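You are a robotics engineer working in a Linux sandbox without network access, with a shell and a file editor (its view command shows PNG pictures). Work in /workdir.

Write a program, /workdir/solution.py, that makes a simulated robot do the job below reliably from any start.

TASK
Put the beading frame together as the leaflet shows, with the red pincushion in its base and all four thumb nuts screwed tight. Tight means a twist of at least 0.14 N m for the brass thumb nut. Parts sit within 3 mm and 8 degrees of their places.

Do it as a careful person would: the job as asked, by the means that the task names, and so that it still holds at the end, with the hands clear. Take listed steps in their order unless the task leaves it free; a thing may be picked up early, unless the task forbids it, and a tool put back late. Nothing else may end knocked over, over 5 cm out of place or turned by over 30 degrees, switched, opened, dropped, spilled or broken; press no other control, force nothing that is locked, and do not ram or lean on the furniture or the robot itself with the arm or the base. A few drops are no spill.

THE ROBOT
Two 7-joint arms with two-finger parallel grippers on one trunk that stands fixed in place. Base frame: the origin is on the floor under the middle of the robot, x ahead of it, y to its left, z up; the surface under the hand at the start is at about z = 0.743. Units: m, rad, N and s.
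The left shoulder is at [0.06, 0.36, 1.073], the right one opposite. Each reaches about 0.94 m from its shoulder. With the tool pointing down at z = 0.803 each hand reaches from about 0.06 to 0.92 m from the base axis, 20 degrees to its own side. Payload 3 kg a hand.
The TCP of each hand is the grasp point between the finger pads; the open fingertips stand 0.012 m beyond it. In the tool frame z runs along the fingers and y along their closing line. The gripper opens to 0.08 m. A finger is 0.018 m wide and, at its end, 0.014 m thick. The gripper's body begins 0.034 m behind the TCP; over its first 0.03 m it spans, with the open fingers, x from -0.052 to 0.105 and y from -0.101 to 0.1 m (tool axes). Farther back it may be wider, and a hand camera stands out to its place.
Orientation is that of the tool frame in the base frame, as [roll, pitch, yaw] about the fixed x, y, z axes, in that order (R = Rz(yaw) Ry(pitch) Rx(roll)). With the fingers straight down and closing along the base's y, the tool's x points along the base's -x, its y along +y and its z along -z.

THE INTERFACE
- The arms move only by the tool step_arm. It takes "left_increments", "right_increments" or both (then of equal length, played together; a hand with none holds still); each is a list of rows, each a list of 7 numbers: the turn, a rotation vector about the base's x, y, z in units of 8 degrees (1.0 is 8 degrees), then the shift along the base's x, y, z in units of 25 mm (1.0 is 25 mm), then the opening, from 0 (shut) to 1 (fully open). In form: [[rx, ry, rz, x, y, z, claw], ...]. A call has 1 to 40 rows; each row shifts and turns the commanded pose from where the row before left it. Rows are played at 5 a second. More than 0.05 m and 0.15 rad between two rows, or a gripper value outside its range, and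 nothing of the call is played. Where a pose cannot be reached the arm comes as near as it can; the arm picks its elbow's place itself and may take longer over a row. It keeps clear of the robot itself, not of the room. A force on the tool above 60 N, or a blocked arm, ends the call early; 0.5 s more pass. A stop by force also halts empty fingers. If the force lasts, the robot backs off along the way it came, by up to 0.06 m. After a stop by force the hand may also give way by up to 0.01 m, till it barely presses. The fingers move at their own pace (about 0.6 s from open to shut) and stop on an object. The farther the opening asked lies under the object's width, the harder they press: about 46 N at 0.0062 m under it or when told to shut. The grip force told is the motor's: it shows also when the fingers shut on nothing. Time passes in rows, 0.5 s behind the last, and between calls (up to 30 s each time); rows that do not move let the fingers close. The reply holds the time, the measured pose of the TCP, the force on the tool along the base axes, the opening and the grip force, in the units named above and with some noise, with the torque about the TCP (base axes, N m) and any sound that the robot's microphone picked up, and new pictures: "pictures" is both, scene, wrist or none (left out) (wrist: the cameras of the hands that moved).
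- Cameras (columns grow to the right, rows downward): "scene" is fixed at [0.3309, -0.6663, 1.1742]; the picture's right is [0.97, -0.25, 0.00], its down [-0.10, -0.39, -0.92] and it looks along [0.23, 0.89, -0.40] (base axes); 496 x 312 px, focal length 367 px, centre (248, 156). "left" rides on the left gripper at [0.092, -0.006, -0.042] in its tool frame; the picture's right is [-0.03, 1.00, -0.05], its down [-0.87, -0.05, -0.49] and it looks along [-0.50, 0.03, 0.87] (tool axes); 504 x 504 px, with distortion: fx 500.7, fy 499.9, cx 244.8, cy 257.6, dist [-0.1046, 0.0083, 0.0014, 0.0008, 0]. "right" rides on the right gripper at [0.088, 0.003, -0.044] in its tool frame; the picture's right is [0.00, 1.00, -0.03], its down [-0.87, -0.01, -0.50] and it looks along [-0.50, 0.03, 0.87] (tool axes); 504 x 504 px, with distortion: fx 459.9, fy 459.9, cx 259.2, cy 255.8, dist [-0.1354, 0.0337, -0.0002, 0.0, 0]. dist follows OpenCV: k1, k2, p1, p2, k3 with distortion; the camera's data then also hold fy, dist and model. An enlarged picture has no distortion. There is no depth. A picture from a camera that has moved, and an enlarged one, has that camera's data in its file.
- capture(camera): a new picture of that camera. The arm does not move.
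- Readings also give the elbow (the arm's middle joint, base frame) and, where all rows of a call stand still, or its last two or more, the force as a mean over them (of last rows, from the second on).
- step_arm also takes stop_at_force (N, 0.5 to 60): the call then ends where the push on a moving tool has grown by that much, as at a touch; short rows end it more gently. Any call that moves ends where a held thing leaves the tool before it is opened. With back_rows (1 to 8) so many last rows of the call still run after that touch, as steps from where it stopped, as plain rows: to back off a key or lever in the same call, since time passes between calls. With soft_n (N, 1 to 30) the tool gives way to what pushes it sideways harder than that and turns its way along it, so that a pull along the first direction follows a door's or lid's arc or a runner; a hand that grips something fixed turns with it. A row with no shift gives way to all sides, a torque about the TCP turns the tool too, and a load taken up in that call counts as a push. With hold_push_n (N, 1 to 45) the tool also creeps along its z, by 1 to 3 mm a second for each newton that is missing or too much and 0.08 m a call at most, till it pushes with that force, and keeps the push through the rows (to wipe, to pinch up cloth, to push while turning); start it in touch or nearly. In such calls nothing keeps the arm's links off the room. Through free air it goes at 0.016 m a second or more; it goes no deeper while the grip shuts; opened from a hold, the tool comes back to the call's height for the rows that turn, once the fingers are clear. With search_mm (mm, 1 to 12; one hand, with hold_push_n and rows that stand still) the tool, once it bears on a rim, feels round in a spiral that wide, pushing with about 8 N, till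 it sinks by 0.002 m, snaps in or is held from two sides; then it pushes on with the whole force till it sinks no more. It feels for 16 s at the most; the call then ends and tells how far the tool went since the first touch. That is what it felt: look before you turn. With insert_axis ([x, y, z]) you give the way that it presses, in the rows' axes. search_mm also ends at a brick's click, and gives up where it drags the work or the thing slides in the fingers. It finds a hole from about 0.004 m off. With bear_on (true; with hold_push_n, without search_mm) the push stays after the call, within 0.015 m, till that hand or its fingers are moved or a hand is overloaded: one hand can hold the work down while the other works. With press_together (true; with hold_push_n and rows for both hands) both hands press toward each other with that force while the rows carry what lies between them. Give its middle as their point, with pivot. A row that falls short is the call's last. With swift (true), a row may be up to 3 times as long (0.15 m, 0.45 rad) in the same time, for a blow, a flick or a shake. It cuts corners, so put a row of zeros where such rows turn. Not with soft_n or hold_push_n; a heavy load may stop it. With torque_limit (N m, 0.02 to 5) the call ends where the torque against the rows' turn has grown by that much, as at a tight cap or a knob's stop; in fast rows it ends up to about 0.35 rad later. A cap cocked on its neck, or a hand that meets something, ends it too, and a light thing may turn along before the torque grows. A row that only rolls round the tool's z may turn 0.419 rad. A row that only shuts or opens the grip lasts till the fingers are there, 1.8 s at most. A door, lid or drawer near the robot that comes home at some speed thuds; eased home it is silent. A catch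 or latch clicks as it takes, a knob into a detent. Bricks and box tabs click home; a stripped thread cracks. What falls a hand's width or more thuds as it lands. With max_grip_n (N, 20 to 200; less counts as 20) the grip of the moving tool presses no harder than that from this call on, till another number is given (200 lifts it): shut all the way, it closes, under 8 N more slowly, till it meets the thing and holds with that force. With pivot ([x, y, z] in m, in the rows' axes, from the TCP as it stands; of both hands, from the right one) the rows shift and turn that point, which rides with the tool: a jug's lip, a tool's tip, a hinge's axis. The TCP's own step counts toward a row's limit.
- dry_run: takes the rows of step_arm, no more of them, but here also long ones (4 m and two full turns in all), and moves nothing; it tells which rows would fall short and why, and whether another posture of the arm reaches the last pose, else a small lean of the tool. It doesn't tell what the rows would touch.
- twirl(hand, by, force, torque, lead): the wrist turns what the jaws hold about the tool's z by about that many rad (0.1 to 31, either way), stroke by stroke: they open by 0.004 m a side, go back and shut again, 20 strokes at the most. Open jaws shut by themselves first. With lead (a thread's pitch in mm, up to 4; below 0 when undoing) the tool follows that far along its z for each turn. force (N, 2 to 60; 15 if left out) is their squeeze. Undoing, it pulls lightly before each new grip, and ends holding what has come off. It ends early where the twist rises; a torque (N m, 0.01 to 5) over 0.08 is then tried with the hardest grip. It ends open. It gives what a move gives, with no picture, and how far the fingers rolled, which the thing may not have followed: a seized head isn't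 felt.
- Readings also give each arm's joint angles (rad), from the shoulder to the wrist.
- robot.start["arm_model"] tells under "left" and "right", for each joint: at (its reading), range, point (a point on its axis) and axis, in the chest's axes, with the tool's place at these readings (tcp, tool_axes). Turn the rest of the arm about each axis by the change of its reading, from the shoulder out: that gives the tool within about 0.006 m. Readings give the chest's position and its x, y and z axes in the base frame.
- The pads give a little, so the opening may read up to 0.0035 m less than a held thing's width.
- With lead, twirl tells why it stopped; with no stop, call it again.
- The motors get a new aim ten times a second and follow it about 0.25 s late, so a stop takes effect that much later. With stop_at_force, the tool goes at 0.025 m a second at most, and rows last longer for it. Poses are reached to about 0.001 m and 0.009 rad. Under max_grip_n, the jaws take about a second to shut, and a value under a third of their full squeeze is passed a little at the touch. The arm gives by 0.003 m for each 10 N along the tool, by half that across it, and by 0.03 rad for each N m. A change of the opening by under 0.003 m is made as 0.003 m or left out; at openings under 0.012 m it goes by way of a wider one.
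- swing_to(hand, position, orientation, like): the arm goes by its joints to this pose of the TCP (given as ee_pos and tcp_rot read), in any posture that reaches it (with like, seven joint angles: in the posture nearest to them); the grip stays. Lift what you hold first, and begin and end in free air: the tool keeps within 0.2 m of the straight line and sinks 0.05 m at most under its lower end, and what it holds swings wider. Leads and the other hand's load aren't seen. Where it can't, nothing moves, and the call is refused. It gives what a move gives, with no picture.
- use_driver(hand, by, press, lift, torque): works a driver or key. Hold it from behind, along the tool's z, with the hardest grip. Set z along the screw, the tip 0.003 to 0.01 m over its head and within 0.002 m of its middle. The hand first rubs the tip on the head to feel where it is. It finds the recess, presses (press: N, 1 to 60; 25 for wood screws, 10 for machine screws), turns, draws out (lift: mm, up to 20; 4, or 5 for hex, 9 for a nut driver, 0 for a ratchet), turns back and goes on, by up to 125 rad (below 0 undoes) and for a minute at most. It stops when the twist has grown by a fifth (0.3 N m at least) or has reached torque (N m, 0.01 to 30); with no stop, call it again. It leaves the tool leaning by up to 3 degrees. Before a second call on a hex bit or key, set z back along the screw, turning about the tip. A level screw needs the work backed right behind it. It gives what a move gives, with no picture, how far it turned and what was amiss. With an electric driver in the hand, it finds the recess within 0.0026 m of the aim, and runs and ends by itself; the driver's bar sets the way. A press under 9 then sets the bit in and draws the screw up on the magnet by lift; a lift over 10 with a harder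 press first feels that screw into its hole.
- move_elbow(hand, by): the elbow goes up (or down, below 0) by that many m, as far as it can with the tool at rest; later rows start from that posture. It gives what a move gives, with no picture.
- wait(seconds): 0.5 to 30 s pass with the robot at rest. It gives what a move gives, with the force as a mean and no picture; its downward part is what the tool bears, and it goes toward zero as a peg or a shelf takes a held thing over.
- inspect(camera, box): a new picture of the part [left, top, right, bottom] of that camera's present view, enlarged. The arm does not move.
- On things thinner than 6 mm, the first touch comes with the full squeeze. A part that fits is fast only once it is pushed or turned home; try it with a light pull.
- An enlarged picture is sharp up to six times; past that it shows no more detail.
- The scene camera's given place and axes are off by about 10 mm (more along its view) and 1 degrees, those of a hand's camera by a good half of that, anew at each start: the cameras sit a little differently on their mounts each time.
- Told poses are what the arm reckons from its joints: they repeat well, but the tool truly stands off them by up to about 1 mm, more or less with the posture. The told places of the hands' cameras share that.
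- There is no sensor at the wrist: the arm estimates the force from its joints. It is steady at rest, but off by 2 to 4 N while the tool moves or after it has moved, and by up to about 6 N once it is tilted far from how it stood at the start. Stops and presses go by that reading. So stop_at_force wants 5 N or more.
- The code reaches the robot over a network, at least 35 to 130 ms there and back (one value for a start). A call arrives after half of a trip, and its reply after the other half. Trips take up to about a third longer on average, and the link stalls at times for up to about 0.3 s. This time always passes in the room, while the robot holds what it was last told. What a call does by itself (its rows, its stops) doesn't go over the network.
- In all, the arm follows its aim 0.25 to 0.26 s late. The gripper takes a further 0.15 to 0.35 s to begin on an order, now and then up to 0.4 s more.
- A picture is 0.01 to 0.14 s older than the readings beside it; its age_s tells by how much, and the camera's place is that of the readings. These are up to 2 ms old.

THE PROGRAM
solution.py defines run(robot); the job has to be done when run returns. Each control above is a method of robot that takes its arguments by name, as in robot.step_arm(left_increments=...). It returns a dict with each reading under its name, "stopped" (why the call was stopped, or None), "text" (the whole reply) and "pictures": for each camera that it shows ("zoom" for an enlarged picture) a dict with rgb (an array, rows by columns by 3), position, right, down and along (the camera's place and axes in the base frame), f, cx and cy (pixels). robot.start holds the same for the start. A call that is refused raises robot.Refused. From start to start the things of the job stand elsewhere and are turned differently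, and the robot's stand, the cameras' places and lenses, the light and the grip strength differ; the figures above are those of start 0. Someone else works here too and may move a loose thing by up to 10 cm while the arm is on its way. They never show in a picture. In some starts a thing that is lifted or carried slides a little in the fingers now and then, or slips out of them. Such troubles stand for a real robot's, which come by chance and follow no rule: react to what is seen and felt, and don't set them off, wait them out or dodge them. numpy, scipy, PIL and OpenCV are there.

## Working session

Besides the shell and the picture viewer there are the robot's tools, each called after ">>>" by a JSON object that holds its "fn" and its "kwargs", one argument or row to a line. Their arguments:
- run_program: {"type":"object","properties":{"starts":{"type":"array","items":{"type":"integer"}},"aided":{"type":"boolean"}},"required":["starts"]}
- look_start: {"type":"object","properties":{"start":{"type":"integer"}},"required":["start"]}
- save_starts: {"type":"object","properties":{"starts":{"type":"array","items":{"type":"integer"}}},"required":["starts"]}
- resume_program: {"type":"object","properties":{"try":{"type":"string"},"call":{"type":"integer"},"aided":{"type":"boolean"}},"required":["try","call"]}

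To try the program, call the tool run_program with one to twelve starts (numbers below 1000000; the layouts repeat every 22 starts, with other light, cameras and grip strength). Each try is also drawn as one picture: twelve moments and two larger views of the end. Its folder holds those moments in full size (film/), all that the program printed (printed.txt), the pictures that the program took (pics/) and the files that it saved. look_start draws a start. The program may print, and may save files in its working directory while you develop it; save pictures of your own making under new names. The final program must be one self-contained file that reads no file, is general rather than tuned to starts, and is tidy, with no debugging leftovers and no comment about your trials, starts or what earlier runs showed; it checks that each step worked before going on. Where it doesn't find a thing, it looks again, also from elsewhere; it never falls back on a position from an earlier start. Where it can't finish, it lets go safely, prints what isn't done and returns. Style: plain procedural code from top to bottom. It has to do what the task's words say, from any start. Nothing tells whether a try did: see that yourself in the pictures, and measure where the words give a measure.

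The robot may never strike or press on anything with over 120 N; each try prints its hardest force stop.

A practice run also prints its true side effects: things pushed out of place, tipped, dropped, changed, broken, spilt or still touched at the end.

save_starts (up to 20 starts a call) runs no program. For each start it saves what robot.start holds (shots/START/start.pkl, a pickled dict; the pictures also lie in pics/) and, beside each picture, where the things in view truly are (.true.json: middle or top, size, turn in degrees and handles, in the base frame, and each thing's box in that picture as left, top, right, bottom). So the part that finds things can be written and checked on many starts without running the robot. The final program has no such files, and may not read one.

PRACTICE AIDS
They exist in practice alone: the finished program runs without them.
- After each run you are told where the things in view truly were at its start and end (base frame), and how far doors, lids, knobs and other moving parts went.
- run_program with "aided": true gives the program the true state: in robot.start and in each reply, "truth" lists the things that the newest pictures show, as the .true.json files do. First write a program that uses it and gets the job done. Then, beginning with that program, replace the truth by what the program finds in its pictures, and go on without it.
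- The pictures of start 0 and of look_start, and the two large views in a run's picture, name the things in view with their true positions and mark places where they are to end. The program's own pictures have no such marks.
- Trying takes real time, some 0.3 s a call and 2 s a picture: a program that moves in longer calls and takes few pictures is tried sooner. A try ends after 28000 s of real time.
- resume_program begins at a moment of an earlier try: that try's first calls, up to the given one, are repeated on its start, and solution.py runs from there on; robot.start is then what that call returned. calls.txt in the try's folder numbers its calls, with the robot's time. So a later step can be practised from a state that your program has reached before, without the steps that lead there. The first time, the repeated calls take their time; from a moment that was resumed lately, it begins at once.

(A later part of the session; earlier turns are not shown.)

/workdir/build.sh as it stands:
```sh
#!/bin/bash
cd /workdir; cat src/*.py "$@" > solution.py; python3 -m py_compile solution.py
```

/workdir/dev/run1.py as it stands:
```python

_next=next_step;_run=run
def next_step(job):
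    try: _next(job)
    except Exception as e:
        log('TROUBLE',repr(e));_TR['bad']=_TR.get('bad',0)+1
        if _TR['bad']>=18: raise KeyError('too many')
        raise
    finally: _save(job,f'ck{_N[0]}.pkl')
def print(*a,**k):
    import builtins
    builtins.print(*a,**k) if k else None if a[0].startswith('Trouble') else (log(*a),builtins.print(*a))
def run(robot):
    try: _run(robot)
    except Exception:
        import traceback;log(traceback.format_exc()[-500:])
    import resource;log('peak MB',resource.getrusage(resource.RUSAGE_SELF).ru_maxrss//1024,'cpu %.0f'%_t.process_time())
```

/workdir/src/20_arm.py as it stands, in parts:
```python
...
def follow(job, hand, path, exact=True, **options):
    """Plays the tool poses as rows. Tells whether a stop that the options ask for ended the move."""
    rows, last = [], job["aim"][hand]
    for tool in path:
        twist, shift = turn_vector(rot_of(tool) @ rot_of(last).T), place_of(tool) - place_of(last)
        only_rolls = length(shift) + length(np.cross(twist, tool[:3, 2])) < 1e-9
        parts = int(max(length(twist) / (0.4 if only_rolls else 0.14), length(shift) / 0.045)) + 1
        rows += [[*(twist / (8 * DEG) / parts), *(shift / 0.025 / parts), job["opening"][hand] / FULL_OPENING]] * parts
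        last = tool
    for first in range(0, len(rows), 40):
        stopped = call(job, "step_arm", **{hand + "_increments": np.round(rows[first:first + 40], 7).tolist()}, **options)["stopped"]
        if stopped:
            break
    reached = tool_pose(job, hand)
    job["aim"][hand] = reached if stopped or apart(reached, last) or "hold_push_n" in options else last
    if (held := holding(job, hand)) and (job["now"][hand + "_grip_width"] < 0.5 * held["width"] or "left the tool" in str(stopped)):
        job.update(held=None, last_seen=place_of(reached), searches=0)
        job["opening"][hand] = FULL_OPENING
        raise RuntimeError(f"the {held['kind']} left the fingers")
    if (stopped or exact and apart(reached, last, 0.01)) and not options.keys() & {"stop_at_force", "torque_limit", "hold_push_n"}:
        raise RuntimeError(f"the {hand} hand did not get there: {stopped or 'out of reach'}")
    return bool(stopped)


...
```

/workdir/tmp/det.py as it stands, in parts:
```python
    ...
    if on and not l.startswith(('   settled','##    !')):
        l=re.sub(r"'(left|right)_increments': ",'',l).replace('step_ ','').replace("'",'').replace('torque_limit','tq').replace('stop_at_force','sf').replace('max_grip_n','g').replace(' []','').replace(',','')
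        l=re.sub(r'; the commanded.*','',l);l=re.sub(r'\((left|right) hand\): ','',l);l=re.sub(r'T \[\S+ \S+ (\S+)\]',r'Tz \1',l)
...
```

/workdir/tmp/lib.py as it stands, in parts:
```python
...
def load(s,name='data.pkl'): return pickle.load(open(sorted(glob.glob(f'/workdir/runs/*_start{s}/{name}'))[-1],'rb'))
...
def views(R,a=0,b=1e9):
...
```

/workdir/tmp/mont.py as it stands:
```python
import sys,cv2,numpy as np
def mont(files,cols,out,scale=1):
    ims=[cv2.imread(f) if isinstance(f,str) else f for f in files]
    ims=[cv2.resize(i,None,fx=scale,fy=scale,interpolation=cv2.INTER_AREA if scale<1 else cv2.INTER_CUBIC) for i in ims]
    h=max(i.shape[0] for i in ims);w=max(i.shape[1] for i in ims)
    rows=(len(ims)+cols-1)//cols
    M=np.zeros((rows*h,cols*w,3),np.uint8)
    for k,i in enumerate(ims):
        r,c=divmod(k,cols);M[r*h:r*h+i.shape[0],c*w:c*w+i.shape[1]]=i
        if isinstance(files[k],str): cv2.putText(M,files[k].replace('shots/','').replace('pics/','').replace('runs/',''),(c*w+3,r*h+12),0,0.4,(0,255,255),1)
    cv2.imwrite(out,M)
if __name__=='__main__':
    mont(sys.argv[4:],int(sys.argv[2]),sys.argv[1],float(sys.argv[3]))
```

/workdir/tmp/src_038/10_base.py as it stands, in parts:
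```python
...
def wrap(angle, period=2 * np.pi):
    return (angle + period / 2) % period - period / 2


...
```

```bash
cd /workdir && cat tmp/lib.py; cat src/15_shapes.py | head -70
```

```text
import glob,pickle,sys,time,os
sys.path.insert(0,'/workdir/tmp')
from mont import mont
for _f in sorted(glob.glob('/workdir/src/*.py')): exec(compile(open(_f).read(),_f,'exec'))
np.set_printoptions(precision=3,suppress=True,linewidth=200)
def load(s,name='data.pkl'): return pickle.load(open(sorted(glob.glob(f'/workdir/runs/*_start{s}/{name}'))[-1],'rb'))
def bgr(v): return v['rgb'][...,::-1].copy()
def overlay(v,items,k=1):
    im=cv2.resize(bgr(v),None,fx=k,fy=k,interpolation=cv2.INTER_CUBIC)
    for sh,f in items:
        P=visible_edges(sh,f,place_of(v['frame']))[0]
        for q in project(v,P):
            if abs(q).max()<2000: cv2.circle(im,tuple((((q+.5)*k-.5)*16).astype(int).tolist()),14,(0,255,0),-1,cv2.LINE_AA,4)
    return im
def paramfit(groups,draw,p,reaches=(2,1.5,1,1,.6,.6)):
    p=np.array(p,float)
    for reach in reaches:
        A=[];b=[];w=[]
        for gi,g in enumerate(groups):
            views,f,s=g;sh=make_shape(draw(p+1e-4),s);D=[(make_shape(draw(p+1e-4+1e-6*e),s)['points']-sh['points'])/1e-9 for e in np.eye(len(p))]
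            for v,P,N,off,pl,px in collect_edges(views,sh,f,reach*MM):
                idx=length(apply(inverse(f),P)[:,None]-sh['points']).argmin(1)
                r=np.zeros((len(P),len(p)+6*len(groups)));r[:,:len(p)]=np.array([dot(rotate(f,d[idx]),N) for d in D]).T
                r[:,len(p)+6*gi:len(p)+6*gi+6]=motion_rows(P,N,f);A.append(r);b.append(off);w.append(pl)
        st=robust_step(np.vstack(A),np.concatenate(b),np.concatenate(w),.3*reach*MM,np.r_[[.002]*len(p),np.tile([.03]*3+[.002]*3,len(groups))],0)
        p+=st[:len(p)]*1e3
        for gi,g in enumerate(groups): g[1]=nudged(g[1],st[len(p)+6*gi:len(p)+6*gi+6])
    return p
def data(S):
    D=load(S);job=D['job']
    for v in D['survey']+D['cal']+[v for n in D['near'] for v in n[2]]: v['frame']=v['told']@job['mount_error'][v['hand']];job['held']=None;job['now']={h+'_grip_width':.08 for h in HANDS};v['open']=open_pixels(job,v['hand'],v,v['frame']@inverse(camera_in_tool(job,v['hand'])))
    job['shapes']={k:make_shape(d,job['scale'],True) for k,d in DRAWINGS.items()}
    return D,job
def heat(H,top=.31): return cv2.applyColorMap(np.uint8(np.clip(np.sqrt(np.maximum(H,0)/top),0,1)*255),cv2.COLORMAP_TURBO)
def ortho(views,z,cell=.005):
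    P=cell_places(new_area((.1,-.85),(1.1,1.9),cell));A=[]
    for v in views:
        px=project(v,at_height(P,z));a=sample(bgr(v).astype(np.float32),px);a[~in_picture(v,px)]=np.nan;A.append(a)
    import warnings;warnings.simplefilter('ignore')
    return np.uint8(np.nan_to_num(np.nanmedian(A,0)))
NAMES={'cushion':'red pincushion','leg':'frame leg','slat':'side slat','roller':'taped roller','nut':'brass thumb nut'}
TC={'cushion':9,'leg':36,'slat':0,'roller':0,'nut':0}
def terr(job,truth,p):
    c=apply(p['frame'],Z*TC[p['kind']]*MM*job['scale']);d=[length(c-t['centre']) for t in truth[NAMES[p['kind']]]]
    return int(np.argmin(d)),min(d)*1e3
def run_dir(R): return glob.glob(f'/workdir/runs/{R}')[0]
def views(R,a=0,b=1e9):
    V=[]
    if os.path.exists(run_dir(R)+'/views.pkl'): V=pickle.load(open(run_dir(R)+'/views.pkl','rb'))
    else:
        F=open(run_dir(R)+'/views.seq','rb')
        while F.peek(1): V.append(pickle.load(F))
    V=[v for v in V if a<=v['n']<=b]
    for v in V:
        v['rgb']=cv2.imdecode(v['rgb'],1);h,w=v['rgb'].shape[:2];v['open']=np.float32(np.unpackbits(v['open'])[:h*w].reshape(h,w))
    return {v['n']:v for v in V}
def ck(R,n=None,maps=False):
    L=sorted(int(p.split('ck')[-1][:-4]) for p in glob.glob(run_dir(R)+'/ck*.pkl'));n=max(k for k in L if n is None or k<=n)
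    job=pickle.load(open(run_dir(R)+f'/ck{n}.pkl','rb'));job['things']=np.float32(job['things']);job.setdefault('failures',[]);job.setdefault('first_seen',list(job['loose']))
    job['shapes']={k:make_shape(d,job['scale'],maps) for k,d in DRAWINGS.items()}
    if maps: job['grasps']={k:list_grasps(job,k) for k in COUNTS};job['maps']=obstacles(job)
    return job
def label(im,t):
    im=im.copy();cv2.putText(im,str(t),(5,25),0,.9,(0,255,255),2);return im
def tr(v,kind): return [t for t in (v['truth'] or []) if t['name']==NAMES[kind]]
def crop(v,c,half=.06,size=300,im=None):
    p=project(v,np.array(c));r=int(half*v['f']/length(c-place_of(v['frame'])))
    return cv2.resize(cv2.getRectSubPix(bgr(v) if im is None else im,(2*r,2*r),tuple(map(float,p))),(size,size),interpolation=cv2.INTER_CUBIC)
# ---------------------------------------------------------------- shapes of the parts

# Millimetres at scale 1. Solids are (form, middle, half sizes). A "rod" runs along x; a "post" runs
# along z and has its lower and upper radius for half sizes.
# Holes are (form, middle of the rim, half width, side that it opens to).
DRAWINGS = {
    "base": {"solids": [("box", (0, 0, -13), (120, 90, 13))],
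             "holes": [("box", (0, 0, 0), 5.7, 1)] + [("box", (x, y, 0), 6.6, 1) for x in (-95, 95) for y in (-65, 65)]},
    "leg": {"solids": [("box", (0, 0, 30), (10, 10, 30)), ("box", (0, 0, -6.8), (6, 6, 8.8)),
                       ("post", (0, 0, 73.8), (3, 3, 13.8)), ("post", (0, 0, 88.2), (3, 1.9, 0.6))],
            "holes": []},
    "slat": {"solids": [("box", (0, 0, 0), (83, 12.1, 5))],
             "holes": [("post", (x, 0, 5 * side), 3.8, side) for x in (-65, 65) for side in (-1, 1)]},
    "roller": {"solids": [("rod", (0, 0, 0), (75.4, 11.5, 11.5))] + [("box", (x, 0, 0), (20, 11.1, 6)) for x in (-95, 95)],
               "holes": [("post", (x, 0, 6 * side), 3.8, side) for x in (-95, 95) for side in (-1, 1)]},
    "nut": {"solids": [("post", (0, 0, 1.25), (13, 13, 4.75)), ("post", (0, 0, 6.5), (13, 12.05, 0.5)),
                       ("post", (0, 0, -5.25), (9, 13, 1.75))],
            "holes": [("post", (0, 0, -7), 4.1, -1)]},
    "cushion": {"solids": [("ball", (0, 0, 19.2), (21.7, 21.7, 14.3)), ("post", (0, 0, 4), (15, 16.3, 4)),
                           ("post", (0, 0, -7.5), (5, 5, 7.5)), ("post", (0, 0, 33.3), (5.1, 5.1, 0.3))],
                "holes": []},
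}
CORNER, OUTLINE, RIM, ROUNDED = 0, 1, 2, 3
ROUNDING = 0.95 * MM
STUD_TIP = 88.8 * MM


def ring(count, phase=0.0):
    angles = (np.arange(count) + phase) * 2 * np.pi / count
    return np.c_[np.cos(angles), np.sin(angles), np.zeros(count)]


def spread(half):
    count = int(np.clip(half / 1.5, min(5, half + 0.5), 24))
    return ((np.arange(count) + 1) / (count + 1) * 2 - 1)[:, None] * half


def solid_edges(form, half):
    """Samples of a solid's edges: point, direction, the normals of both faces, and the kind of edge."""
    if form == "box":
        for axis, one, two in itertools.product(range(3), (-1, 1), (-1, 1)):
            along, first, second = np.roll(np.eye(3), -axis, axis=0) * [[1], [one], [two]]
            yield (first + second) * half + spread(half[axis]) * along, along, first, second, ROUNDED
    elif form == "post":
        lower, upper, height = half
        out, slope = ring(int(np.clip(upper * 3, 16, 36))), Z * (lower - upper) / (2 * height)
        yield out * upper + Z * height, np.cross(Z, out), out if height > 1 else Z, Z, CORNER
        if height > 1:
            yield out * lower - Z * height, np.cross(Z, out), unit(out + slope), -Z, CORNER
            for level in spread(height):
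                yield (ring(32) * np.interp(level, [-height, height], [lower, upper]) + level * Z, Z,
                       ring(32, -0.5) + slope, ring(32, 0.5) + slope, OUTLINE)
    elif form == "rod":
        for *vectors, kind in solid_edges("post", np.roll(half, -1)):
            yield *(np.roll(v, 1, axis=-1) for v in vectors), kind
    else:
        def globe(latitude, phase=0.0):
            return ring(24, phase) * np.cos(latitude * DEG) + Z * np.sin(latitude * DEG)
        for level in range(-75, 76, 15):
            for first, second in ((globe(level, -0.5), globe(level, 0.5)), (globe(level - 7.5), globe(level + 7.5))):
                yield globe(level) * half, np.zeros(3), unit(first / half), unit(second / half), OUTLINE


def hole_edges(form, half, side):
    if form == "box":
        for out in ring(4):
            yield out * half + spread(half) * np.cross(Z, out), np.cross(side * Z, out), side * Z, side * Z, RIM
    else:
        yield ring(20) * half, np.cross(side * Z, ring(20)), side * Z, side * Z, RIM
```

```bash
cd /workdir && cat dev/n1.py; for r in 014_start0 015_start0 016_start0; do echo == $r; ls runs/$r; cat runs/$r/log.txt | cut -c1-260 | tail -25; done; sed -n 70,100p src/15_shapes.py; grep -n "FOLDS =\|THREAD_LENGTH =\|HOLDS =" -A1 src/*.py; grep -n "def stroke_lengths" -A8 src/*.py
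```

```text
def tr(job,h):
    picture(job,h);p=place_of(job['_target'])
    log('truth',[(t['name'][:7],t['centre'],t['yaw'],t['tilt'],t['foot_top_z']) for t in job['now']['truth'] if 'base' in t['name'] or ('nut' in t['name'] and length(p-t['centre'])<.04)],'tcp',place_of(tool_pose(job,h))*1e3,'j7',job['now'][h+'_joint angles'][6],job['now'][h+'_wrist_force'],job['now'][h+'_torque'],job['now'][h+'_grip_width'],job['now']['clock'])
def run(robot):
    job=_restore(robot,'/workdir/runs/013_start0/ck590.pkl');h='right'
    tr(job,h)
    for i in range(9):
        r=call(job,'twirl',hand=h,by=5,force=15,torque=.2,lead=1.0 if i<2 else .01);tr(job,h)
        if r['stopped']: break
    _dump()
== 014_start0
calls.txt
detail.txt
film.png
log.txt
printed.txt
solution.py
views.pkl
592 truth [('brass t', [0.54, 0.088, 0.856], -123.0, 1, [0.85, 0.863]), ('beading', [0.623, 0.155, 0.755], -106.0, 0, [0.743, 0.767])] tcp [540.3  87.7 863.5] j7 -0.881 [1.4, -1.3, 0.1] [0.21, 0.24, 0.07] 0.0229 852.9
593    ! fingers rolled: 4.992
593    ! strokes: 3
595 truth [('brass t', [0.541, 0.086, 0.855], -48.0, 0, [0.848, 0.861]), ('beading', [0.623, 0.155, 0.755], -106.0, 0, [0.743, 0.767])] tcp [541.1  85.6 862.4] j7 0.593 [-0.6, -0.8, 1.2] [-0.03, 0.29, -0.08] 0.0363 873.5
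596    ! fingers rolled: 4.992
596    ! strokes: 4
598 truth [('brass t', [0.541, 0.086, 0.854], 27.0, 0, [0.848, 0.861]), ('beading', [0.623, 0.155, 0.755], -106.0, 0, [0.743, 0.767])] tcp [541.1  85.3 862.7] j7 -0.665 [0.5, -1.0, -0.2] [0.22, 0.25, -0.1] 0.0363 904.8
599    ! fingers rolled: 4.992
599    ! strokes: 3
601 truth [('brass t', [0.541, 0.086, 0.853], 101.0, 0, [0.847, 0.86]), ('beading', [0.623, 0.155, 0.755], -106.0, 0, [0.743, 0.767])] tcp [541.5  84.3 862.8] j7 1.035 [-0.3, -1.4, 1.2] [0.06, 0.18, -0.21] 0.0374 926.2
602    ! fingers rolled: 4.992
602    ! strokes: 3
604 truth [('brass t', [0.541, 0.086, 0.853], 177.0, 0, [0.846, 0.859]), ('beading', [0.623, 0.155, 0.755], -106.0, 0, [0.743, 0.767])] tcp [541.4  84.2 863.1] j7 -0.195 [-0.4, -1.5, 1.6] [0.17, 0.22, 0.15] 0.0363 957.0
605    ! fingers rolled: 4.992
605    ! strokes: 3
607 truth [('brass t', [0.541, 0.086, 0.852], -109.0, 0, [0.845, 0.858]), ('beading', [0.623, 0.155, 0.755], -106.0, 0, [0.743, 0.767])] tcp [541.4  84.  863.9] j7 1.503 [-0.1, -1.5, 1.5] [0.2, 0.16, -0.06] 0.0363 978.4
608    ! fingers rolled: 4.992
608    ! strokes: 3
610 truth [('brass t', [0.541, 0.086, 0.851], -34.0, 0, [0.845, 0.858]), ('beading', [0.623, 0.155, 0.755], -106.0, 0, [0.743, 0.767])] tcp [542.1  83.7 864.2] j7 0.281 [1.7, -1.0, 0.8] [-0.1, 0.47, 0.01] 0.0361 1008.0
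611    ! fingers rolled: 2.985
611    ! strokes: 4
611    ! stopped: the twist at the wrist rose to the torque asked for
613 truth [('brass t', [0.541, 0.086, 0.851], 144.0, 0, [0.844, 0.857]), ('beading', [0.623, 0.155, 0.755], -106.0, 0, [0.743, 0.767])] tcp [541.4  82.7 864.3] j7 -0.508 [0.3, -1.1, 0.8] [0.24, 0.09, -0.17] 0.0361 1035.8
== 015_start0
calls.txt
detail.txt
film.png
log.txt
printed.txt
solution.py
662 cmd 32.2 lag 0.017 0.55 0.54 [2.0, -0.9, 1.2] [154.0, 137.0, -106.0]
665 cmd 34.5 lag 0.017 0.54 0.55 [1.2, -1.0, 0.5] [153.0, 137.0, -106.0]
668 cmd 36.8 lag 0.022 0.61 0.6 [1.7, 0.3, -0.4] [154.0, 137.0, -106.0]
671 cmd 39.1 lag 0.018 0.52 0.54 [0.8, 0.1, 0.9] [154.0, 137.0, -106.0]
674 cmd 41.4 lag 0.016 0.36 0.39 [0.3, -1.4, -0.4] [154.0, 138.0, -106.0]
677 cmd 43.7 lag 0.014 0.46 0.46 [0.0, -0.8, 0.3] [154.0, 138.0, -106.0]
680 cmd 45.9 lag 0.011 0.44 0.44 [0.6, -1.0, -1.0] [155.0, 138.0, -106.0]
683 cmd 48.2 lag 0.014 0.5 0.5 [0.3, -1.2, 0.3] [155.0, 139.0, -106.0]
686 cmd 50.5 lag 0.014 0.35 0.35 [-0.6, -1.5, 0.0] [155.0, 138.0, -106.0]
689 cmd 52.8 lag 0.012 0.51 0.49 [-0.1, -1.4, 0.6] [154.0, 138.0, -106.0]
692 cmd 55.1 lag 0.015 0.49 0.51 [0.2, -0.8, 0.4] [154.0, 137.0, -106.0]
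695 cmd 57.4 lag 0.017 0.59 0.6 [0.0, -0.1, -0.6] [154.0, 137.0, -106.0]
698 cmd 59.7 lag 0.014 0.52 0.51 [0.2, -2.8, 0.8] [154.0, 138.0, -106.0]
701 cmd 62.0 lag 0.015 0.52 0.49 [0.7, -1.3, 0.6] [154.0, 138.0, -106.0]
704 cmd 64.3 lag 0.017 0.56 0.55 [0.3, -0.7, 0.8] [154.0, 138.0, -106.0]
707 cmd 66.6 lag 0.011 0.48 0.44 [0.3, -0.4, 2.1] [155.0, 139.0, -106.0]
710 cmd 68.9 lag 0.009 0.44 0.47 [-1.1, -0.4, 0.2] [155.0, 138.0, -106.0]
713 cmd 71.2 lag 0.014 0.32 0.32 [-0.1, -1.7, 3.6] [154.0, 138.0, -106.0]
716 cmd 73.4 lag 0.020 0.47 0.45 [0.0, -2.1, 3.4] [154.0, 138.0, -106.0]
719 cmd 75.7 lag 0.018 0.49 0.5 [1.3, -0.7, 3.8] [154.0, 137.0, -106.0]
722 cmd 78.0 lag 0.023 0.61 0.59 [0.6, -0.3, 2.6] [154.0, 137.0, -106.0]
725 cmd 80.3 lag 0.023 0.77 0.78 [0.3, -0.8, 2.4] [153.0, 137.0, -106.0]
728 cmd 82.6 lag 0.020 0.58 0.58 [-0.4, -1.5, 3.2] [154.0, 137.0, -106.0]
731 cmd 84.9 lag 0.015 0.39 0.39 [-0.1, -0.6, 3.5] [154.0, 137.0, -106.0]
734 cmd 87.2 lag 0.017 0.32 0.31 [0.3, -0.9, 3.9] [154.0, 138.0, -106.0]
== 016_start0
calls.txt
detail.txt
film.png
log.txt
printed.txt
solution.py
704 cmd -36.5 lag -0.001 0.12 [160.0, -179.0, -106.0]
707 cmd -34.2 lag -0.000 0.07 [160.0, 179.0, -106.0]
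710 cmd -31.9 lag -0.001 0.01 [160.0, 177.0, -106.0]
713 cmd -29.6 lag -0.000 -0.03 [160.0, 174.0, -106.0]
716 cmd -27.3 lag -0.000 -0.01 [160.0, 172.0, -106.0]
719 cmd -25.0 lag -0.002 0.0 [160.0, 170.0, -106.0]
722 cmd -22.7 lag 0.002 0.04 [160.0, 168.0, -106.0]
725 cmd -20.4 lag -0.002 -0.05 [159.0, 165.0, -106.0]
728 cmd -18.1 lag 0.005 -0.04 [159.0, 163.0, -106.0]
731 cmd -15.9 lag 0.001 -0.01 [159.0, 161.0, -106.0]
734 cmd -13.6 lag -0.001 0.11 [159.0, 158.0, -106.0]
737 cmd -11.3 lag 0.006 0.03 [159.0, 156.0, -106.0]
740 cmd -9.0 lag 0.002 0.15 [158.0, 154.0, -106.0]
743 cmd -6.7 lag 0.002 0.1 [158.0, 152.0, -106.0]
746 cmd -4.4 lag -0.000 0.2 [158.0, 149.0, -106.0]
749 cmd -2.1 lag 0.005 0.05 [158.0, 147.0, -106.0]
752 cmd 0.2 lag 0.005 -0.05 [158.0, 145.0, -106.0]
755 cmd 2.5 lag 0.003 0.1 [158.0, 143.0, -106.0]
758 cmd 4.8 lag 0.005 0.05 [157.0, 140.0, -106.0]
761 cmd 7.1 lag 0.012 0.21 [155.0, 139.0, -106.0]
764 cmd 9.4 lag 0.015 0.19 [154.0, 138.0, -106.0]
767 cmd 11.7 lag 0.018 0.36 [154.0, 137.0, -106.0]
770 cmd 13.9 lag 0.013 0.35 [154.0, 138.0, -106.0]
773 cmd 16.2 lag 0.011 0.44 [155.0, 138.0, -106.0]
776 cmd 18.5 lag 0.015 0.37 [155.0, 138.0, -106.0]


def skin_points(solids):
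    """Points close together on the surface of the solids."""
    points = np.vstack([middle + grid(*(np.linspace(-size, size, int(size / 0.0007) + 2) for size in half))
                        for _, middle, half in solids])
    return points[abs(distance_to(solids, points) + 0.0006) < 0.0007]


def make_shape(drawing, scale, skin=False):
    samples = []
    for form, middle, half in drawing["solids"]:
        samples += [(middle, *edge) for edge in solid_edges(form, np.array(half, float))]
    for form, middle, half, side in drawing["holes"]:
        samples += [(middle, *edge) for edge in hole_edges(form, half, side)]
    rows = np.vstack([np.hstack(np.broadcast_arrays((point + middle) * scale * MM, *rest)) for middle, point, *rest in samples])
    solids = [(form, np.array(middle) * scale * MM, np.array(half) * scale * MM) for form, middle, half in drawing["solids"]]
    return {"solids": solids, "skin": skin_points(solids) if skin else None, "points": rows[:, :3],
            "directions": rows[:, 3:6], "normals": (rows[:, 6:9], rows[:, 9:12]), "kinds": rows[:, 12]}


def distance_to(solids, points):
    """Signed distance of points, given in the solids' own frame, from the nearest of the solids."""
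    nearest = np.full(points.shape[:-1], np.inf)
    for form, middle, half in solids:
        x, y, z = np.moveaxis(abs(points - middle), -1, 0)
        if form == "box":
            gaps = [x - half[0], y - half[1], z - half[2]]
        elif form == "post":
            gaps = [np.hypot(x, y) - np.interp(points[..., 2] - middle[2], [-half[2], half[2]], half[:2]), z - half[2]]
        elif form == "rod":
src/55_find.py:13:FOLDS = {"cushion": 24, "leg": 4, "slat": 2, "roller": 2, "nut": 24, "base": 2}
src/55_find.py-14-
--
src/65_plan.py:5:HOLDS = {
src/65_plan.py-6-    "cushion": (43, [(0, 0, 19)], [2], 180, [0]),
--
src/65_plan.py:16:THREAD_LENGTH = 0.006
src/65_plan.py-17-
src/65_plan.py:125:def stroke_lengths(costs):
src/65_plan.py-126-    """For how many further steps of clockwise turn each grasp of a nut (hand, copy, grasp) stays possible."""
src/65_plan.py-127-    return np.cumprod([np.roll(costs < 4, -step, axis=1) for step in range(17)], axis=0).sum(0) - 1
src/65_plan.py-128-
src/65_plan.py-129-
src/65_plan.py-130-def entry_frame(job, seat):
src/65_plan.py-131-    """Where a part is let go: in its seat or, for a nut, at the start of the thread."""
src/65_plan.py-132-    return shifted(seat_frame(job, seat), THREAD_LENGTH * Z * (seat["kind"] == "nut"))
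src/65_plan.py-133-
```

```bash
cd /workdir && cat > tmp/turned.py <<'E'
from lib import *
for d in sorted(glob.glob('/workdir/runs/'+sys.argv[1])):
    if not os.path.exists(d+'/views.seq'): continue
    F=open(d+'/views.seq','rb');out=[];last=None
    try:
      while F.peek(1):
        v=pickle.load(F)
        R=[t for t in (v['truth'] or []) if t['name']=='taped roller']
        if not R: continue
        k=[x for x in R[0] if x in('middle','centre')][0];a=[x for x in R[0] if 'turn' in x or 'yaw' in x][0]
        R=[t for t in R if t[k][2]>.815]
        if not R: continue
        h=R[0][a]
        if last is not None and abs(wrap(h-last,180))>1.5: out.append((v['n'],round(wrap(h-last,180))))
        last=h
    except Exception as e: out.append(repr(e))
    if last is not None: print(os.path.basename(d),out)
E
cd tmp && python turned.py '0[23]*'
```

```text
022_start1 [(467, 66)]
022_start10 [(486, -18), (490, -65), (534, 82), (537, -82)]
022_start12 [(503, -8), (508, 89)]
022_start15 [(545, -83), (590, 83), (594, -83)]
022_start21 [(469, 26)]
022_start4 [(494, -5), (498, 16), (503, 66), (551, -72), (554, -31), (558, -77)]
024_start4 []
025_start4 []
026_start11 [(523, -76), (567, 78), (570, -79)]
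026_start13 [(730, -81)]
026_start14 [(510, 29), (514, 85)]
026_start16 [(505, -15), (510, 77), (560, -64), (563, 63), (713, -6), (886, -25), (1051, -31), (1097, -5), (1159, -19), (1336, -5), (1377, -2)]
026_start18 [(524, 76), (584, -70), (589, 71)]
026_start20 [(496, 62), (550, -59), (553, 59)]
026_start21 [(469, 23), (515, -27), (518, 27)]
027_start16 []
029_start12 [(530, -9), (535, 89)]
029_start16 [(490, -13), (495, 76), (846, -16), (1011, -7), (1384, -10)]
029_start17 [(530, 80), (608, -3), (617, 3), (661, -25), (669, 25), (718, -3), (726, 3), (769, -26), (777, 26), (828, -3), (836, 3), (879, -25), (887, 25), (938, -3), (946, 3), (990, -25), (998, 25), (1046, -3), (1054, 3), (1099, -26), (1107, 26), (1157, -3), (1165, 3), (1208, -25), (1216, 25), (1261, -3), (1269, 3), (1309, -25), (1317, 25), (1366, -3), (1374, 3), (1417, -26), (1425, 26), (1478, -3), (1486, 3), (1529, -25), (1537, 25), (1586, -3), (1594, 3), (1638, -25), (1646, 25), (1695, -3), (1704, 3), (1747, -25), (1755, 26), (1801, -3), (1809, 3), (1854, -25), (1862, 25), (1909, -3), (1917, 3), (1958, -25), (1966, 25), (2015, -3), (2023, 3), (2067, -25), (2075, 25), (2124, -3), (2132, 3), (2225, -3), (2233, 3), (2276, -26), (2284, 26), (2334, -3), (2343, 3), (2384, -26), (2392, 27), (2441, -3), (2449, 3), (2491, -25), (2499, 25), (2549, -3), (2557, 3), (2600, -25), (2608, 25), (2658, -3), (2666, 3), (2757, -3), (2767, 3), (2811, -25), (2820, 25), (2870, -3), (2878, 3), (2918, -25), (2926, 25), (2977, -3), (2985, 3), (3029, -25), (3037, 25), (3088, -3), (3096, 3), (3141, -25), (3149, 25), (3194, -3), (3203, 3), (3247, -26), (3255, 26), (3303, -3), (3311, 3), (3354, -25), (3362, 25), (3409, -3), (3417, 3), (3460, -25), (3468, 25), (3520, -3), (3528, 3), (3571, -25), (3579, 25), (3625, -3), (3634, 3), (3677, -25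), (3685, 25), (3735, -3), (3743, 3), (3786, -26), (3794, 26), (3841, -3), (3849, 3), (3892, -25), (3900, 25), (3949, -3), (3957, 3), (3996, -25), (4004, 25), (4053, -3), (4061, 3), (4103, -25), (4111, 25)]
029_start19 [(538, 33), (542, 86), (547, 14)]
029_start20 [(536, 62), (584, -58), (589, 58)]
029_start4 [(492, -24), (497, -80), (537, -72), (540, -31), (544, -77)]
029_start7 [(790, -89), (843, -67), (847, 67)]
029_start8 [(514, -90), (519, 22)]
031_start17 [(607, -80), (629, 80), (651, -80), (672, 80), (691, -80), (705, 80), (734, -80), (740, 77), (750, 3)]
032_start19 []
033_start110 [(732, -2), (737, 69), (785, -39), (789, 39), (815, -39), (819, 39), (843, -38), (847, 38), (876, -37), (879, 36)]
033_start112 [(632, -34), (638, -73), (689, -72), (695, 72), (733, -66), (737, 66), (776, -66), (779, 67)]
033_start113 [(645, -4), (649, -43), (727, -41), (731, 41)]
033_start115 [(569, 14), (604, 2), (608, 43)]
033_start119 [(504, -72)]
033_start129 [(614, 24), (618, -86), (623, 14), (1534, -2)]
034_start133 [(496, 48), (502, 16), (547, -66), (550, 66)]
034_start142 [(550, -82), (745, -11), (823, 11), (955, -16), (1100, -7), (1268, -13)]
034_start147 [(516, -83), (559, 84), (562, -83), (633, -63)]
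034_start154 [(509, 68)]
034_start156 [(555, -36), (560, -72), (599, -73), (606, 73)]
034_start160 [(502, 83)]
034_start165 [(471, -80)]
034_start171 [(564, 81), (568, -2), (573, 2)]
036_start221 [(506, 66), (1186, -3)]
036_start223 [(510, -43), (566, 47), (571, -47)]
036_start226 [(508, 79), (561, -82), (567, 82)]
036_start229 [(499, -72)]
036_start232 [(548, -18), (552, -82)]
036_start234 [(501, 31), (505, 84)]
037_start221 [(482, 64), (524, -66), (528, 66)]
037_start236 [(494, 47), (498, 23), (503, -8), (536, -63), (539, 72), (543, -9)]
037_start239 [(564, 35), (569, -81), (2041, -3)]
037_start245 [(491, -47)]
037_start251 [(557, -72)]
037_start254 [(534, -5), (541, 87), (588, -81), (593, 80)]
038_start264 [(556, 69), (606, -67), (609, 68)]
038_start266 [(487, 51), (491, 21), (537, -72), (542, 73)]
038_start269 [(526, 58)]
038_start274 [(565, -16), (569, -66)]
038_start275 [(483, -79)]
038_start277 [(510, -83), (558, 82), (564, -82)]
038_start282 [(551, -32), (555, -73), (596, -70), (599, 71)]
038_start285 [(517, 50), (521, -27), (562, -27), (566, 27)]
```

```bash
cd /workdir && for r in 026_start16 029_start16 034_start142; do echo == $r; grep -h "  nut \|TROUBLE" runs/$r/log.txt | grep "L[0-9]\|TROU" | cut -c1-260; done; grep -n "torque_limit" runs/034_start142/detail.txt | sed -n 5,16p | sed "s/'torque_limit'/tl/; s/_increments//" | cut -c1-170; grep -h "  nut " runs/03[3-8]_*/log.txt | grep "L[0-9]" | sed 's/.*turned \([0-9.]*\) tilt \([0-9]*\).*/\2/' | sort -n | uniq -c
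```

```text
== 026_start16
728 TROUBLE RuntimeError('the frame is not where it was')
734   nut left [-0.2  0.7  0.1] gap 1.4 turned 37.5 tilt 0  L4.2:0 L4.2:-11 L4.2:1 L4.2:7 L4.2:5 L4.2:-7 L4.2:4 8 17 19 20 18 26 34 21 27 t 1068.5 real 1063
901 TROUBLE RuntimeError('the frame is not where it was')
907   nut right [-1.  -0.   1.5] gap 0.5 turned 37.5 tilt 8  L4.2:1 L4.2:1 L4.2:2 L4.2:-4 L4.2:-1 L4.2:6 L4.2:15 19 16 5 19 10 21 45 29 45 t 1396.0 real 1566
1066 TROUBLE RuntimeError('the frame is not where it was')
1072   nut right [-0.5 -0.3  0.6] gap 0.5 turned 36.2 tilt 0  L4.2:3 L4.2:2 L4.2:1 L4.2:2 L4.2:2 L4.2:2 L4.2:-6 -5 L3.1:30 35 40 8 45 t 1661.7 real 1899
1113 TROUBLE RuntimeError('the frame is not where it was')
1174 TROUBLE RuntimeError('the frame is not where it was')
1351 TROUBLE RuntimeError('the frame is not where it was')
1357   nut right [-0.6 -0.2  1. ] gap -0.0 turned 35.8 tilt 0  L4.2:-18 L4.2:1 L4.2:-3 L4.2:-2 L4.2:-6 L4.2:-10 L4.2:3 2 L1.0:30 -1 L0.9:30 22 26 20 30 t 2084.7 real 2381
== 029_start16
716   nut left [1.7 0.9 0.5] gap 0.9 turned 37.5 tilt 0  L4.2:0 L4.2:4 L4.2:-2 L4.2:0 L4.2:-2 L4.2:-4 L4.2:13 15 16 15 32 21 27 21 12 26 t 1053.5 real 998
862 TROUBLE RuntimeError('the frame is not where it was')
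868   nut right [-0.9 -0.1  0.8] gap 0.7 turned 36.4 tilt 0  L4.2:20 L4.2:2 L4.2:1 L4.2:9 L4.2:13 L4.2:16 L1.4:-3 3 L3.2:1 13 26 21 30 46 t 1337.1 real 1339
1027 TROUBLE RuntimeError('the frame is not where it was')
1033   nut right [-0.2 -0.6  1.1] gap 0.4 turned 37.2 tilt 0  L4.2:7 L4.2:4 L4.2:2 L4.2:13 L4.2:3 L4.2:-2 L3.9:0 6 L0.4:0 20 19 30 16 27 21 30 t 1622.1 real 1671
1400 TROUBLE RuntimeError('the frame is not where it was')
1408   nut left [-0.6 -0.   0.6] gap 1.2 turned 40.2 tilt 30  L0.8:0 L0.8:14 L0.8:-2 L0.8:-6 L0.8:5 L0.8:8 L0.8:7 L0.8:22 L0.8:1 L0.8:0 L0.8:1 L0.8:-2 L0.8:-2 L0.8:15 L0.8:16 L0.8:-4 L0.8:-3 L0.8:4 L0.8:2 L0.8:-2 L0.8:4 L0.8:-7 L0.8:13 L0.8:14 L0.8:0 L0.8:-9 L
== 034_start142
763 TROUBLE RuntimeError('the frame is not where it was')
769   nut left [0.  0.4 0.2] gap -0.2 turned 36.6 tilt 0  L4.2:-4 L4.2:0 L4.2:2 L4.2:4 L4.2:2 L4.2:-1 L4.2:1 0 L1.6:1 22 24 24 t 1108.9 real 1049
838 TROUBLE RuntimeError('the frame is not where it was')
970 TROUBLE RuntimeError('the frame is not where it was')
976   nut right [-0.1 -0.2  0.4] gap 0.3 turned 41.9 tilt 0  L4.2:0 L4.2:11 L4.2:-10 L4.2:2 L4.2:-2 L4.2:0 L4.2:-2 0 L4.0:-2 -3 L0.1:0 13 13 21 20 15 26 18 6 30 16 25 t 1477.0 real 1529
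1130 TROUBLE RuntimeError('the frame is not where it was')
1136   nut left [ 0.2  0.2 -0.2] gap 0.3 turned 36.6 tilt 0  L4.2:-1 L4.2:-1 L4.2:-9 L4.2:5 L4.2:0 L4.2:-5 L4.2:1 2 L1.6:0 22 24 27 t 1763.0 real 1867
1280 TROUBLE RuntimeError('the frame is not where it was')
1286   nut right [-0.1 -0.9  1.2] gap 0.2 turned 37.7 tilt 0  L4.2:6 L4.2:-6 L4.2:-5 L4.2:-1 L4.2:9 L4.2:2 L4.2:1 1 L1.7:-1 13 23 17 24 28 t 2035.8 real 2171
535:706 999.4 step_ l {'left': 14, tl: 0.45} [708.8 236.3 860.1] F [2.1, 0.7, 1.0] T [0.0, 0.1, -0.05] w 0.0243 []
541:711 1009.6 step_ l {'left': 14, tl: 0.45} [708.8 236.4 859.8] F [1.4, 1.7, 2.4] T [0.11, 0.06, -0.12] w 0.0246 []
547:716 1023.2 step_ l {'left': 32, tl: 0.27} [708.6 236.4 859.2] F [1.5, 2.8, 0.8] T [-0.07, 0.18, -0.09] w 0.0249 []
553:721 1032.3 step_ l {'left': 11, tl: 0.3} [709.5 235.4 860.8] F [-1.0, 2.2, 4.8] T [-0.06, 0.09, -0.08] w 0.0237 []
559:726 1041.9 step_ l {'left': 32, tl: 0.27} [708.5 235.  859.3] F [0.3, 1.0, -0.5] T [-0.04, 0.1, -0.09] w 0.0243 ['stopped in row 14 (left hand): the torque grew by th
566:732 1053.9 step_ l {'left': 11, tl: 0.3} [709.3 236.9 861.5] F [0.3, -0.8, 0.6] T [-0.02, 0.1, 0.2] w 0.0237 ['stopped in row 11 (left hand): the torque grew by the a
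571:736 1060.3 step_ l {'left': 11, tl: 0.3} [709.6 235.8 861.5] F [0.4, 0.3, 0.0] T [-0.13, 0.11, 0.18] w 0.0237 ['stopped in row 11 (left hand): the torque grew by the 
576:740 1066.8 step_ l {'left': 11, tl: 0.3} [708.8 235.8 861.6] F [1.0, 0.1, 1.2] T [0.06, 0.13, 0.17] w 0.0237 ['stopped in row 8 (left hand): the torque grew by the am
657:853 1249.3 step_ r {'right': 14, tl: 0.45} [600.   39.5 860.1] F [0.1, -1.5, 1.1] T [0.2, -0.13, 0.08] w 0.0246 []
663:858 1259.6 step_ r {'right': 14, tl: 0.45} [600.5  39.7 860.5] F [-0.5, -1.2, 2.6] T [0.2, -0.07, 0.17] w 0.0243 []
669:863 1269.6 step_ r {'right': 14, tl: 0.45} [599.8  39.2 860.5] F [0.5, -1.5, 3.1] T [0.14, -0.01, 0.14] w 0.0249 []
675:868 1279.8 step_ r {'right': 14, tl: 0.45} [600.1  39.5 860.5] F [0.5, -1.5, 1.8] T [0.04, 0.13, -0.06] w 0.0246 []
    121 0
      1 7
      2 8
      3 15
      1 22
```

```bash
cd /workdir && cp solution.py tmp/solution_039.py && cp -r src tmp/src_039 && ./build.sh dev/log.py dev/run1.py && cat dev/cont.py
```

```text
def new_job(robot):
    s=_os.getcwd().split('start')[-1]
    job=_restore(robot,'/workdir/runs/%s_start%s/ck%d.pkl'%(_CK[s][0],s,_CK[s][1]))
    for p in job['loose']: p['failed']=[]
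    return job
_left=left_to_do
def left_to_do(job):
    l=_left(job);return l if len(l)>_CK[_os.getcwd().split('start')[-1]][2] else []
```

>>> {"fn": "run_program", "kwargs": {
  "starts": [301,305],
  "aided": true
}}

```text
start 301: the program ran to its end; ended at 2188 s after 1389 calls; force stops 0; side effects: none; picture: runs/040_start301/film.png
truly, at the start (base frame, m): red pincushion middle [0.398, 0.117, 0.76], turned 44.0 degrees; frame leg middle [0.653, 0.093, 0.791], turned -61.0 degrees; frame leg middle [0.668, 0.043, 0.791], turned 27.0 degrees; frame leg middle [0.603, 0.078, 0.791], turned 103.0 degrees; frame leg middle [0.618, 0.028, 0.791], turned -172.0 degrees; side slat middle [0.572, 0.505, 0.764], turned 105.0 degrees; taped roller middle [0.548, 0.591, 0.77], turned -170.0 degrees; side slat middle [0.557, 0.544, 0.764], turned -70.0 degrees; taped roller middle [0.539, 0.638, 0.77], turned 10.0 degrees; brass thumb nut middle [0.431, 0.196, 0.744], turned 82.0 degrees; brass thumb nut middle [0.768, -0.072, 0.744], turned 96.0 degrees; brass thumb nut middle [0.578, -0.157, 0.75], turned 98.0 degrees; brass thumb nut middle [0.421, -0.032, 0.744], turned 82.0 degrees; glue bottle middle [0.334, 0.475, 0.825], turned 38.0 degrees; leg block middle [0.603, 0.05, 0.747], turned -73.0 degrees; nut board middle [0.649, -0.092, 0.743], turned -84.0 degrees
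truly, at the end (base frame, m): red pincushion middle [0.357, 0.325, 0.77], turned 74.0 degrees; frame leg middle [0.251, 0.338, 0.796], turned 140.0 degrees; frame leg middle [0.463, 0.311, 0.796], turned 49.0 degrees; frame leg middle [0.331, 0.428, 0.796], turned 135.0 degrees; frame leg middle [0.383, 0.221, 0.796], turned -131.0 degrees; side slat middle [0.423, 0.267, 0.822], turned 138.0 degrees; taped roller middle [0.397, 0.37, 0.832], turned 138.0 degrees; side slat middle [0.292, 0.383, 0.822], turned -42.0 degrees; taped roller middle [0.318, 0.28, 0.832], turned -41.0 degrees; brass thumb nut middle [0.383, 0.221, 0.845], turned -87.0 degrees; brass thumb nut middle [0.463, 0.311, 0.845], turned -4.0 degrees; brass thumb nut middle [0.251, 0.338, 0.845], turned 32.0 degrees; brass thumb nut middle [0.331, 0.428, 0.845], turned 165.0 degrees
A nut is down and has stood 0.24 N m or more three times.
A nut is down and has stood 0.22 N m or more three times.
A nut is down and has stood 0.22 N m or more three times.
A nut is down and has stood 0.26 N m or more three times.
The frame is together and its four nuts are tight.

start 305: the program ran to its end; ended at 2435 s after 1436 calls; force stops 0; side effects: none; picture: runs/040_start305/film.png
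truly, at the start (base frame, m): red pincushion middle [0.609, 0.058, 0.772], turned -71.0 degrees; frame leg middle [0.837, -0.164, 0.805], turned -22.0 degrees; frame leg middle [0.828, -0.218, 0.805], turned -113.0 degrees; frame leg middle [0.783, -0.155, 0.805], turned -18.0 degrees; frame leg middle [0.774, -0.209, 0.805], turned 84.0 degrees; side slat middle [0.678, 0.268, 0.775], turned 25.0 degrees; taped roller middle [0.765, 0.311, 0.781], turned 130.0 degrees; side slat middle [0.737, 0.271, 0.775], turned 38.0 degrees; taped roller middle [0.792, 0.341, 0.781], turned -47.0 degrees; brass thumb nut middle [0.734, -0.365, 0.756], turned 51.0 degrees; brass thumb nut middle [0.602, -0.268, 0.756], turned -34.0 degrees; brass thumb nut middle [0.647, -0.388, 0.756], turned 106.0 degrees; brass thumb nut middle [0.753, -0.312, 0.756], turned 149.0 degrees; beading frame base middle [0.761, 0.018, 0.762], turned -96.0 degrees; bar board middle [0.74, 0.293, 0.759], turned -137.0 degrees; nut board middle [0.671, -0.32, 0.754], turned -103.0 degrees
truly, at the end (base frame, m): red pincushion middle [0.762, 0.017, 0.783], turned 72.0 degrees; frame leg middle [0.813, -0.082, 0.811], turned -7.0 degrees; frame leg middle [0.709, 0.117, 0.811], turned -99.0 degrees; frame leg middle [0.687, -0.067, 0.811], turned -9.0 degrees; frame leg middle [0.835, 0.103, 0.811], turned -101.0 degrees; side slat middle [0.751, -0.075, 0.838], turned -96.0 degrees; taped roller middle [0.825, 0.01, 0.849], turned -97.0 degrees; side slat middle [0.772, 0.11, 0.838], turned -97.0 degrees; taped roller middle [0.699, 0.025, 0.849], turned -97.0 degrees; brass thumb nut middle [0.709, 0.117, 0.862], turned 145.0 degrees; brass thumb nut middle [0.835, 0.103, 0.862], turned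 -147.0 degrees; brass thumb nut middle [0.813, -0.082, 0.862], turned 77.0 degrees; brass thumb nut middle [0.687, -0.067, 0.862], turned 121.0 degrees
A nut is down and has stood 0.23 N m or more three times.
A nut is down and has stood 0.25 N m or more three times.
A nut is down and has stood 0.27 N m or more three times.
A nut is down and has stood 0.22 N m or more three times.
The frame is together and its four nuts are tight.
```

```bash
cd /workdir && for r in 040_start301 040_start305; do echo == $r; grep -h "  nut \|TROUBLE\|started" runs/$r/log.txt | grep "L[0-9]\|TROU\|started" | cut -c1-260; done; ls runs/040_start301 | grep ck | tr '\n' ' '; cd tmp; python turned.py '040*'
```

```text
== 040_start301
606   started 3.7
709 TROUBLE RuntimeError('the frame is not where it was')
715   nut left [ 0.6 -0.8 -0.9] gap 1.3 turned 41.2 tilt 0  L4.2:3 L4.2:2 L4.2:0 L4.2:-1 L4.2:1 L4.2:-5 L4.2:0 -1 L4.2:1 4 L1.0:0 25 18 24 31 t 990.1 real 1172
746 TROUBLE RuntimeError('the nut is not where it was seen')
803   started 3.7
933 TROUBLE RuntimeError('the frame is not where it was')
949   nut left [ 0.5  0.8 -0.7] gap 1.1 turned 46.4 tilt 45  L4.2:7 L4.2:-1 L4.2:1 L4.2:-7 L4.2:-1 L4.2:-1 L4.2:3 -1 L4.2:2 5 L0.4:-1 6 L4.2:3 16 21 22 23 13 32 t 1415.0 real 1948
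996   started 3.7
1116 TROUBLE RuntimeError('the frame is not where it was')
1122   nut left [-0.2 -0.9 -0.3] gap 1.0 turned 41.8 tilt 0  L4.2:-1 L4.2:2 L4.2:2 L4.2:3 L4.2:0 L4.2:2 L4.2:7 2 L4.2:0 3 L0.6:1 22 20 19 27 21 25 t 1729.8 real 2580
1155   started 0.5
1180 TROUBLE RuntimeError('the frame is not where it was')
1377 TROUBLE RuntimeError('the frame is not where it was')
1386   nut left [-0.6 -0.4 -0.1] gap 0.3 turned 43.2 tilt 45  L1.8:2 L1.8:2 L1.8:1 L1.8:-10 L1.8:-2 L1.8:-8 L1.8:1 L1.8:0 L1.8:1 L1.8:1 L1.8:0 L1.8:3 L1.8:3 L1.8:1 L1.8:3 L1.8:2 5 L0.5:0 -2 L1.8:5 -1 L1.8:1 3 L1.8:1 1 L1.8:4 29 16 26 19 20 32 t 2181.4 real 342
== 040_start305
476 TROUBLE RuntimeError('something kept the fingers from the slat')
504 TROUBLE RuntimeError('something kept the fingers from the slat')
748   started 3.7
838   nut right [ 0.8 -0.4  1.2] gap 0.5 turned 43.6 tilt 0  L4.2:-3 L4.2:4 L4.2:-2 L4.2:-11 L4.2:-4 L4.2:1 L4.2:3 3 L4.2:2 1 L3.4:7 16 26 23 25 t 1234.9 real 1167
884   started 1.8
991   nut left [ 0.1  0.3 -0.1] gap 0.7 turned 47.2 tilt 0  L4.2:14 L4.2:5 L4.2:4 L4.2:4 L4.2:-5 L4.2:-4 L4.2:-3 2 L4.2:1 4 L4.2:0 1 L4.2:22 21 28 25 25 t 1522.1 real 1652
1019 TROUBLE RuntimeError('something kept the fingers from the nut')
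1066   started 1.8
1214   nut right [ 0.3 -0.4  1.3] gap 0.2 turned 47.1 tilt 0  L2.6:-3 L2.6:-11 L2.6:7 L2.6:6 L2.6:3 L2.6:0 L2.6:-1 L2.6:-1 L2.6:9 L2.6:16 L2.6:7 3 L2.6:3 3 L2.6:0 2 L2.6:1 2 L2.6:15 27 27 19 18 21 21 16 35 t 1986.5 real 2428
1258   started 1.6
1430   nut left [0.5 0.1 0.6] gap 0.2 turned 48.7 tilt 23  L2.4:-3 L2.4:8 L2.4:1 L2.4:4 L2.4:15 L2.4:4 L2.4:0 L2.4:1 L2.4:3 L2.4:15 L2.4:5 L2.4:1 0 L2.4:-1 2 L2.4:-8 1 L2.4:8 3 L2.4:2 3 L0.6:-2 4 L2.4:-10 27 18 15 13 24 10 22 t 2423.4 real 3202
ck1087.pkl ck1116.pkl ck1122.pkl ck1143.pkl ck1157.pkl ck1180.pkl ck129.pkl ck1356.pkl ck1377.pkl ck1386.pkl ck148.pkl ck171.pkl ck192.pkl ck224.pkl ck246.pkl ck274.pkl ck297.pkl ck328.pkl ck354.pkl ck379.pkl ck398.pkl ck422.pkl ck446.pkl ck474.pkl ck497.pkl ck525.pkl ck545.pkl ck573.pkl ck592.pkl ck608.pkl ck691.pkl ck709.pkl ck715.pkl ck746.pkl ck760.pkl ck785.pkl ck805.pkl ck911.pkl ck933.pkl ck949.pkl ck971.pkl ck998.pkl 040_start301 [(500, -83), (694, -41), (914, -74), (1090, -12), (1163, 2), (1359, -24)]
040_start305 [(603, -47)]
```

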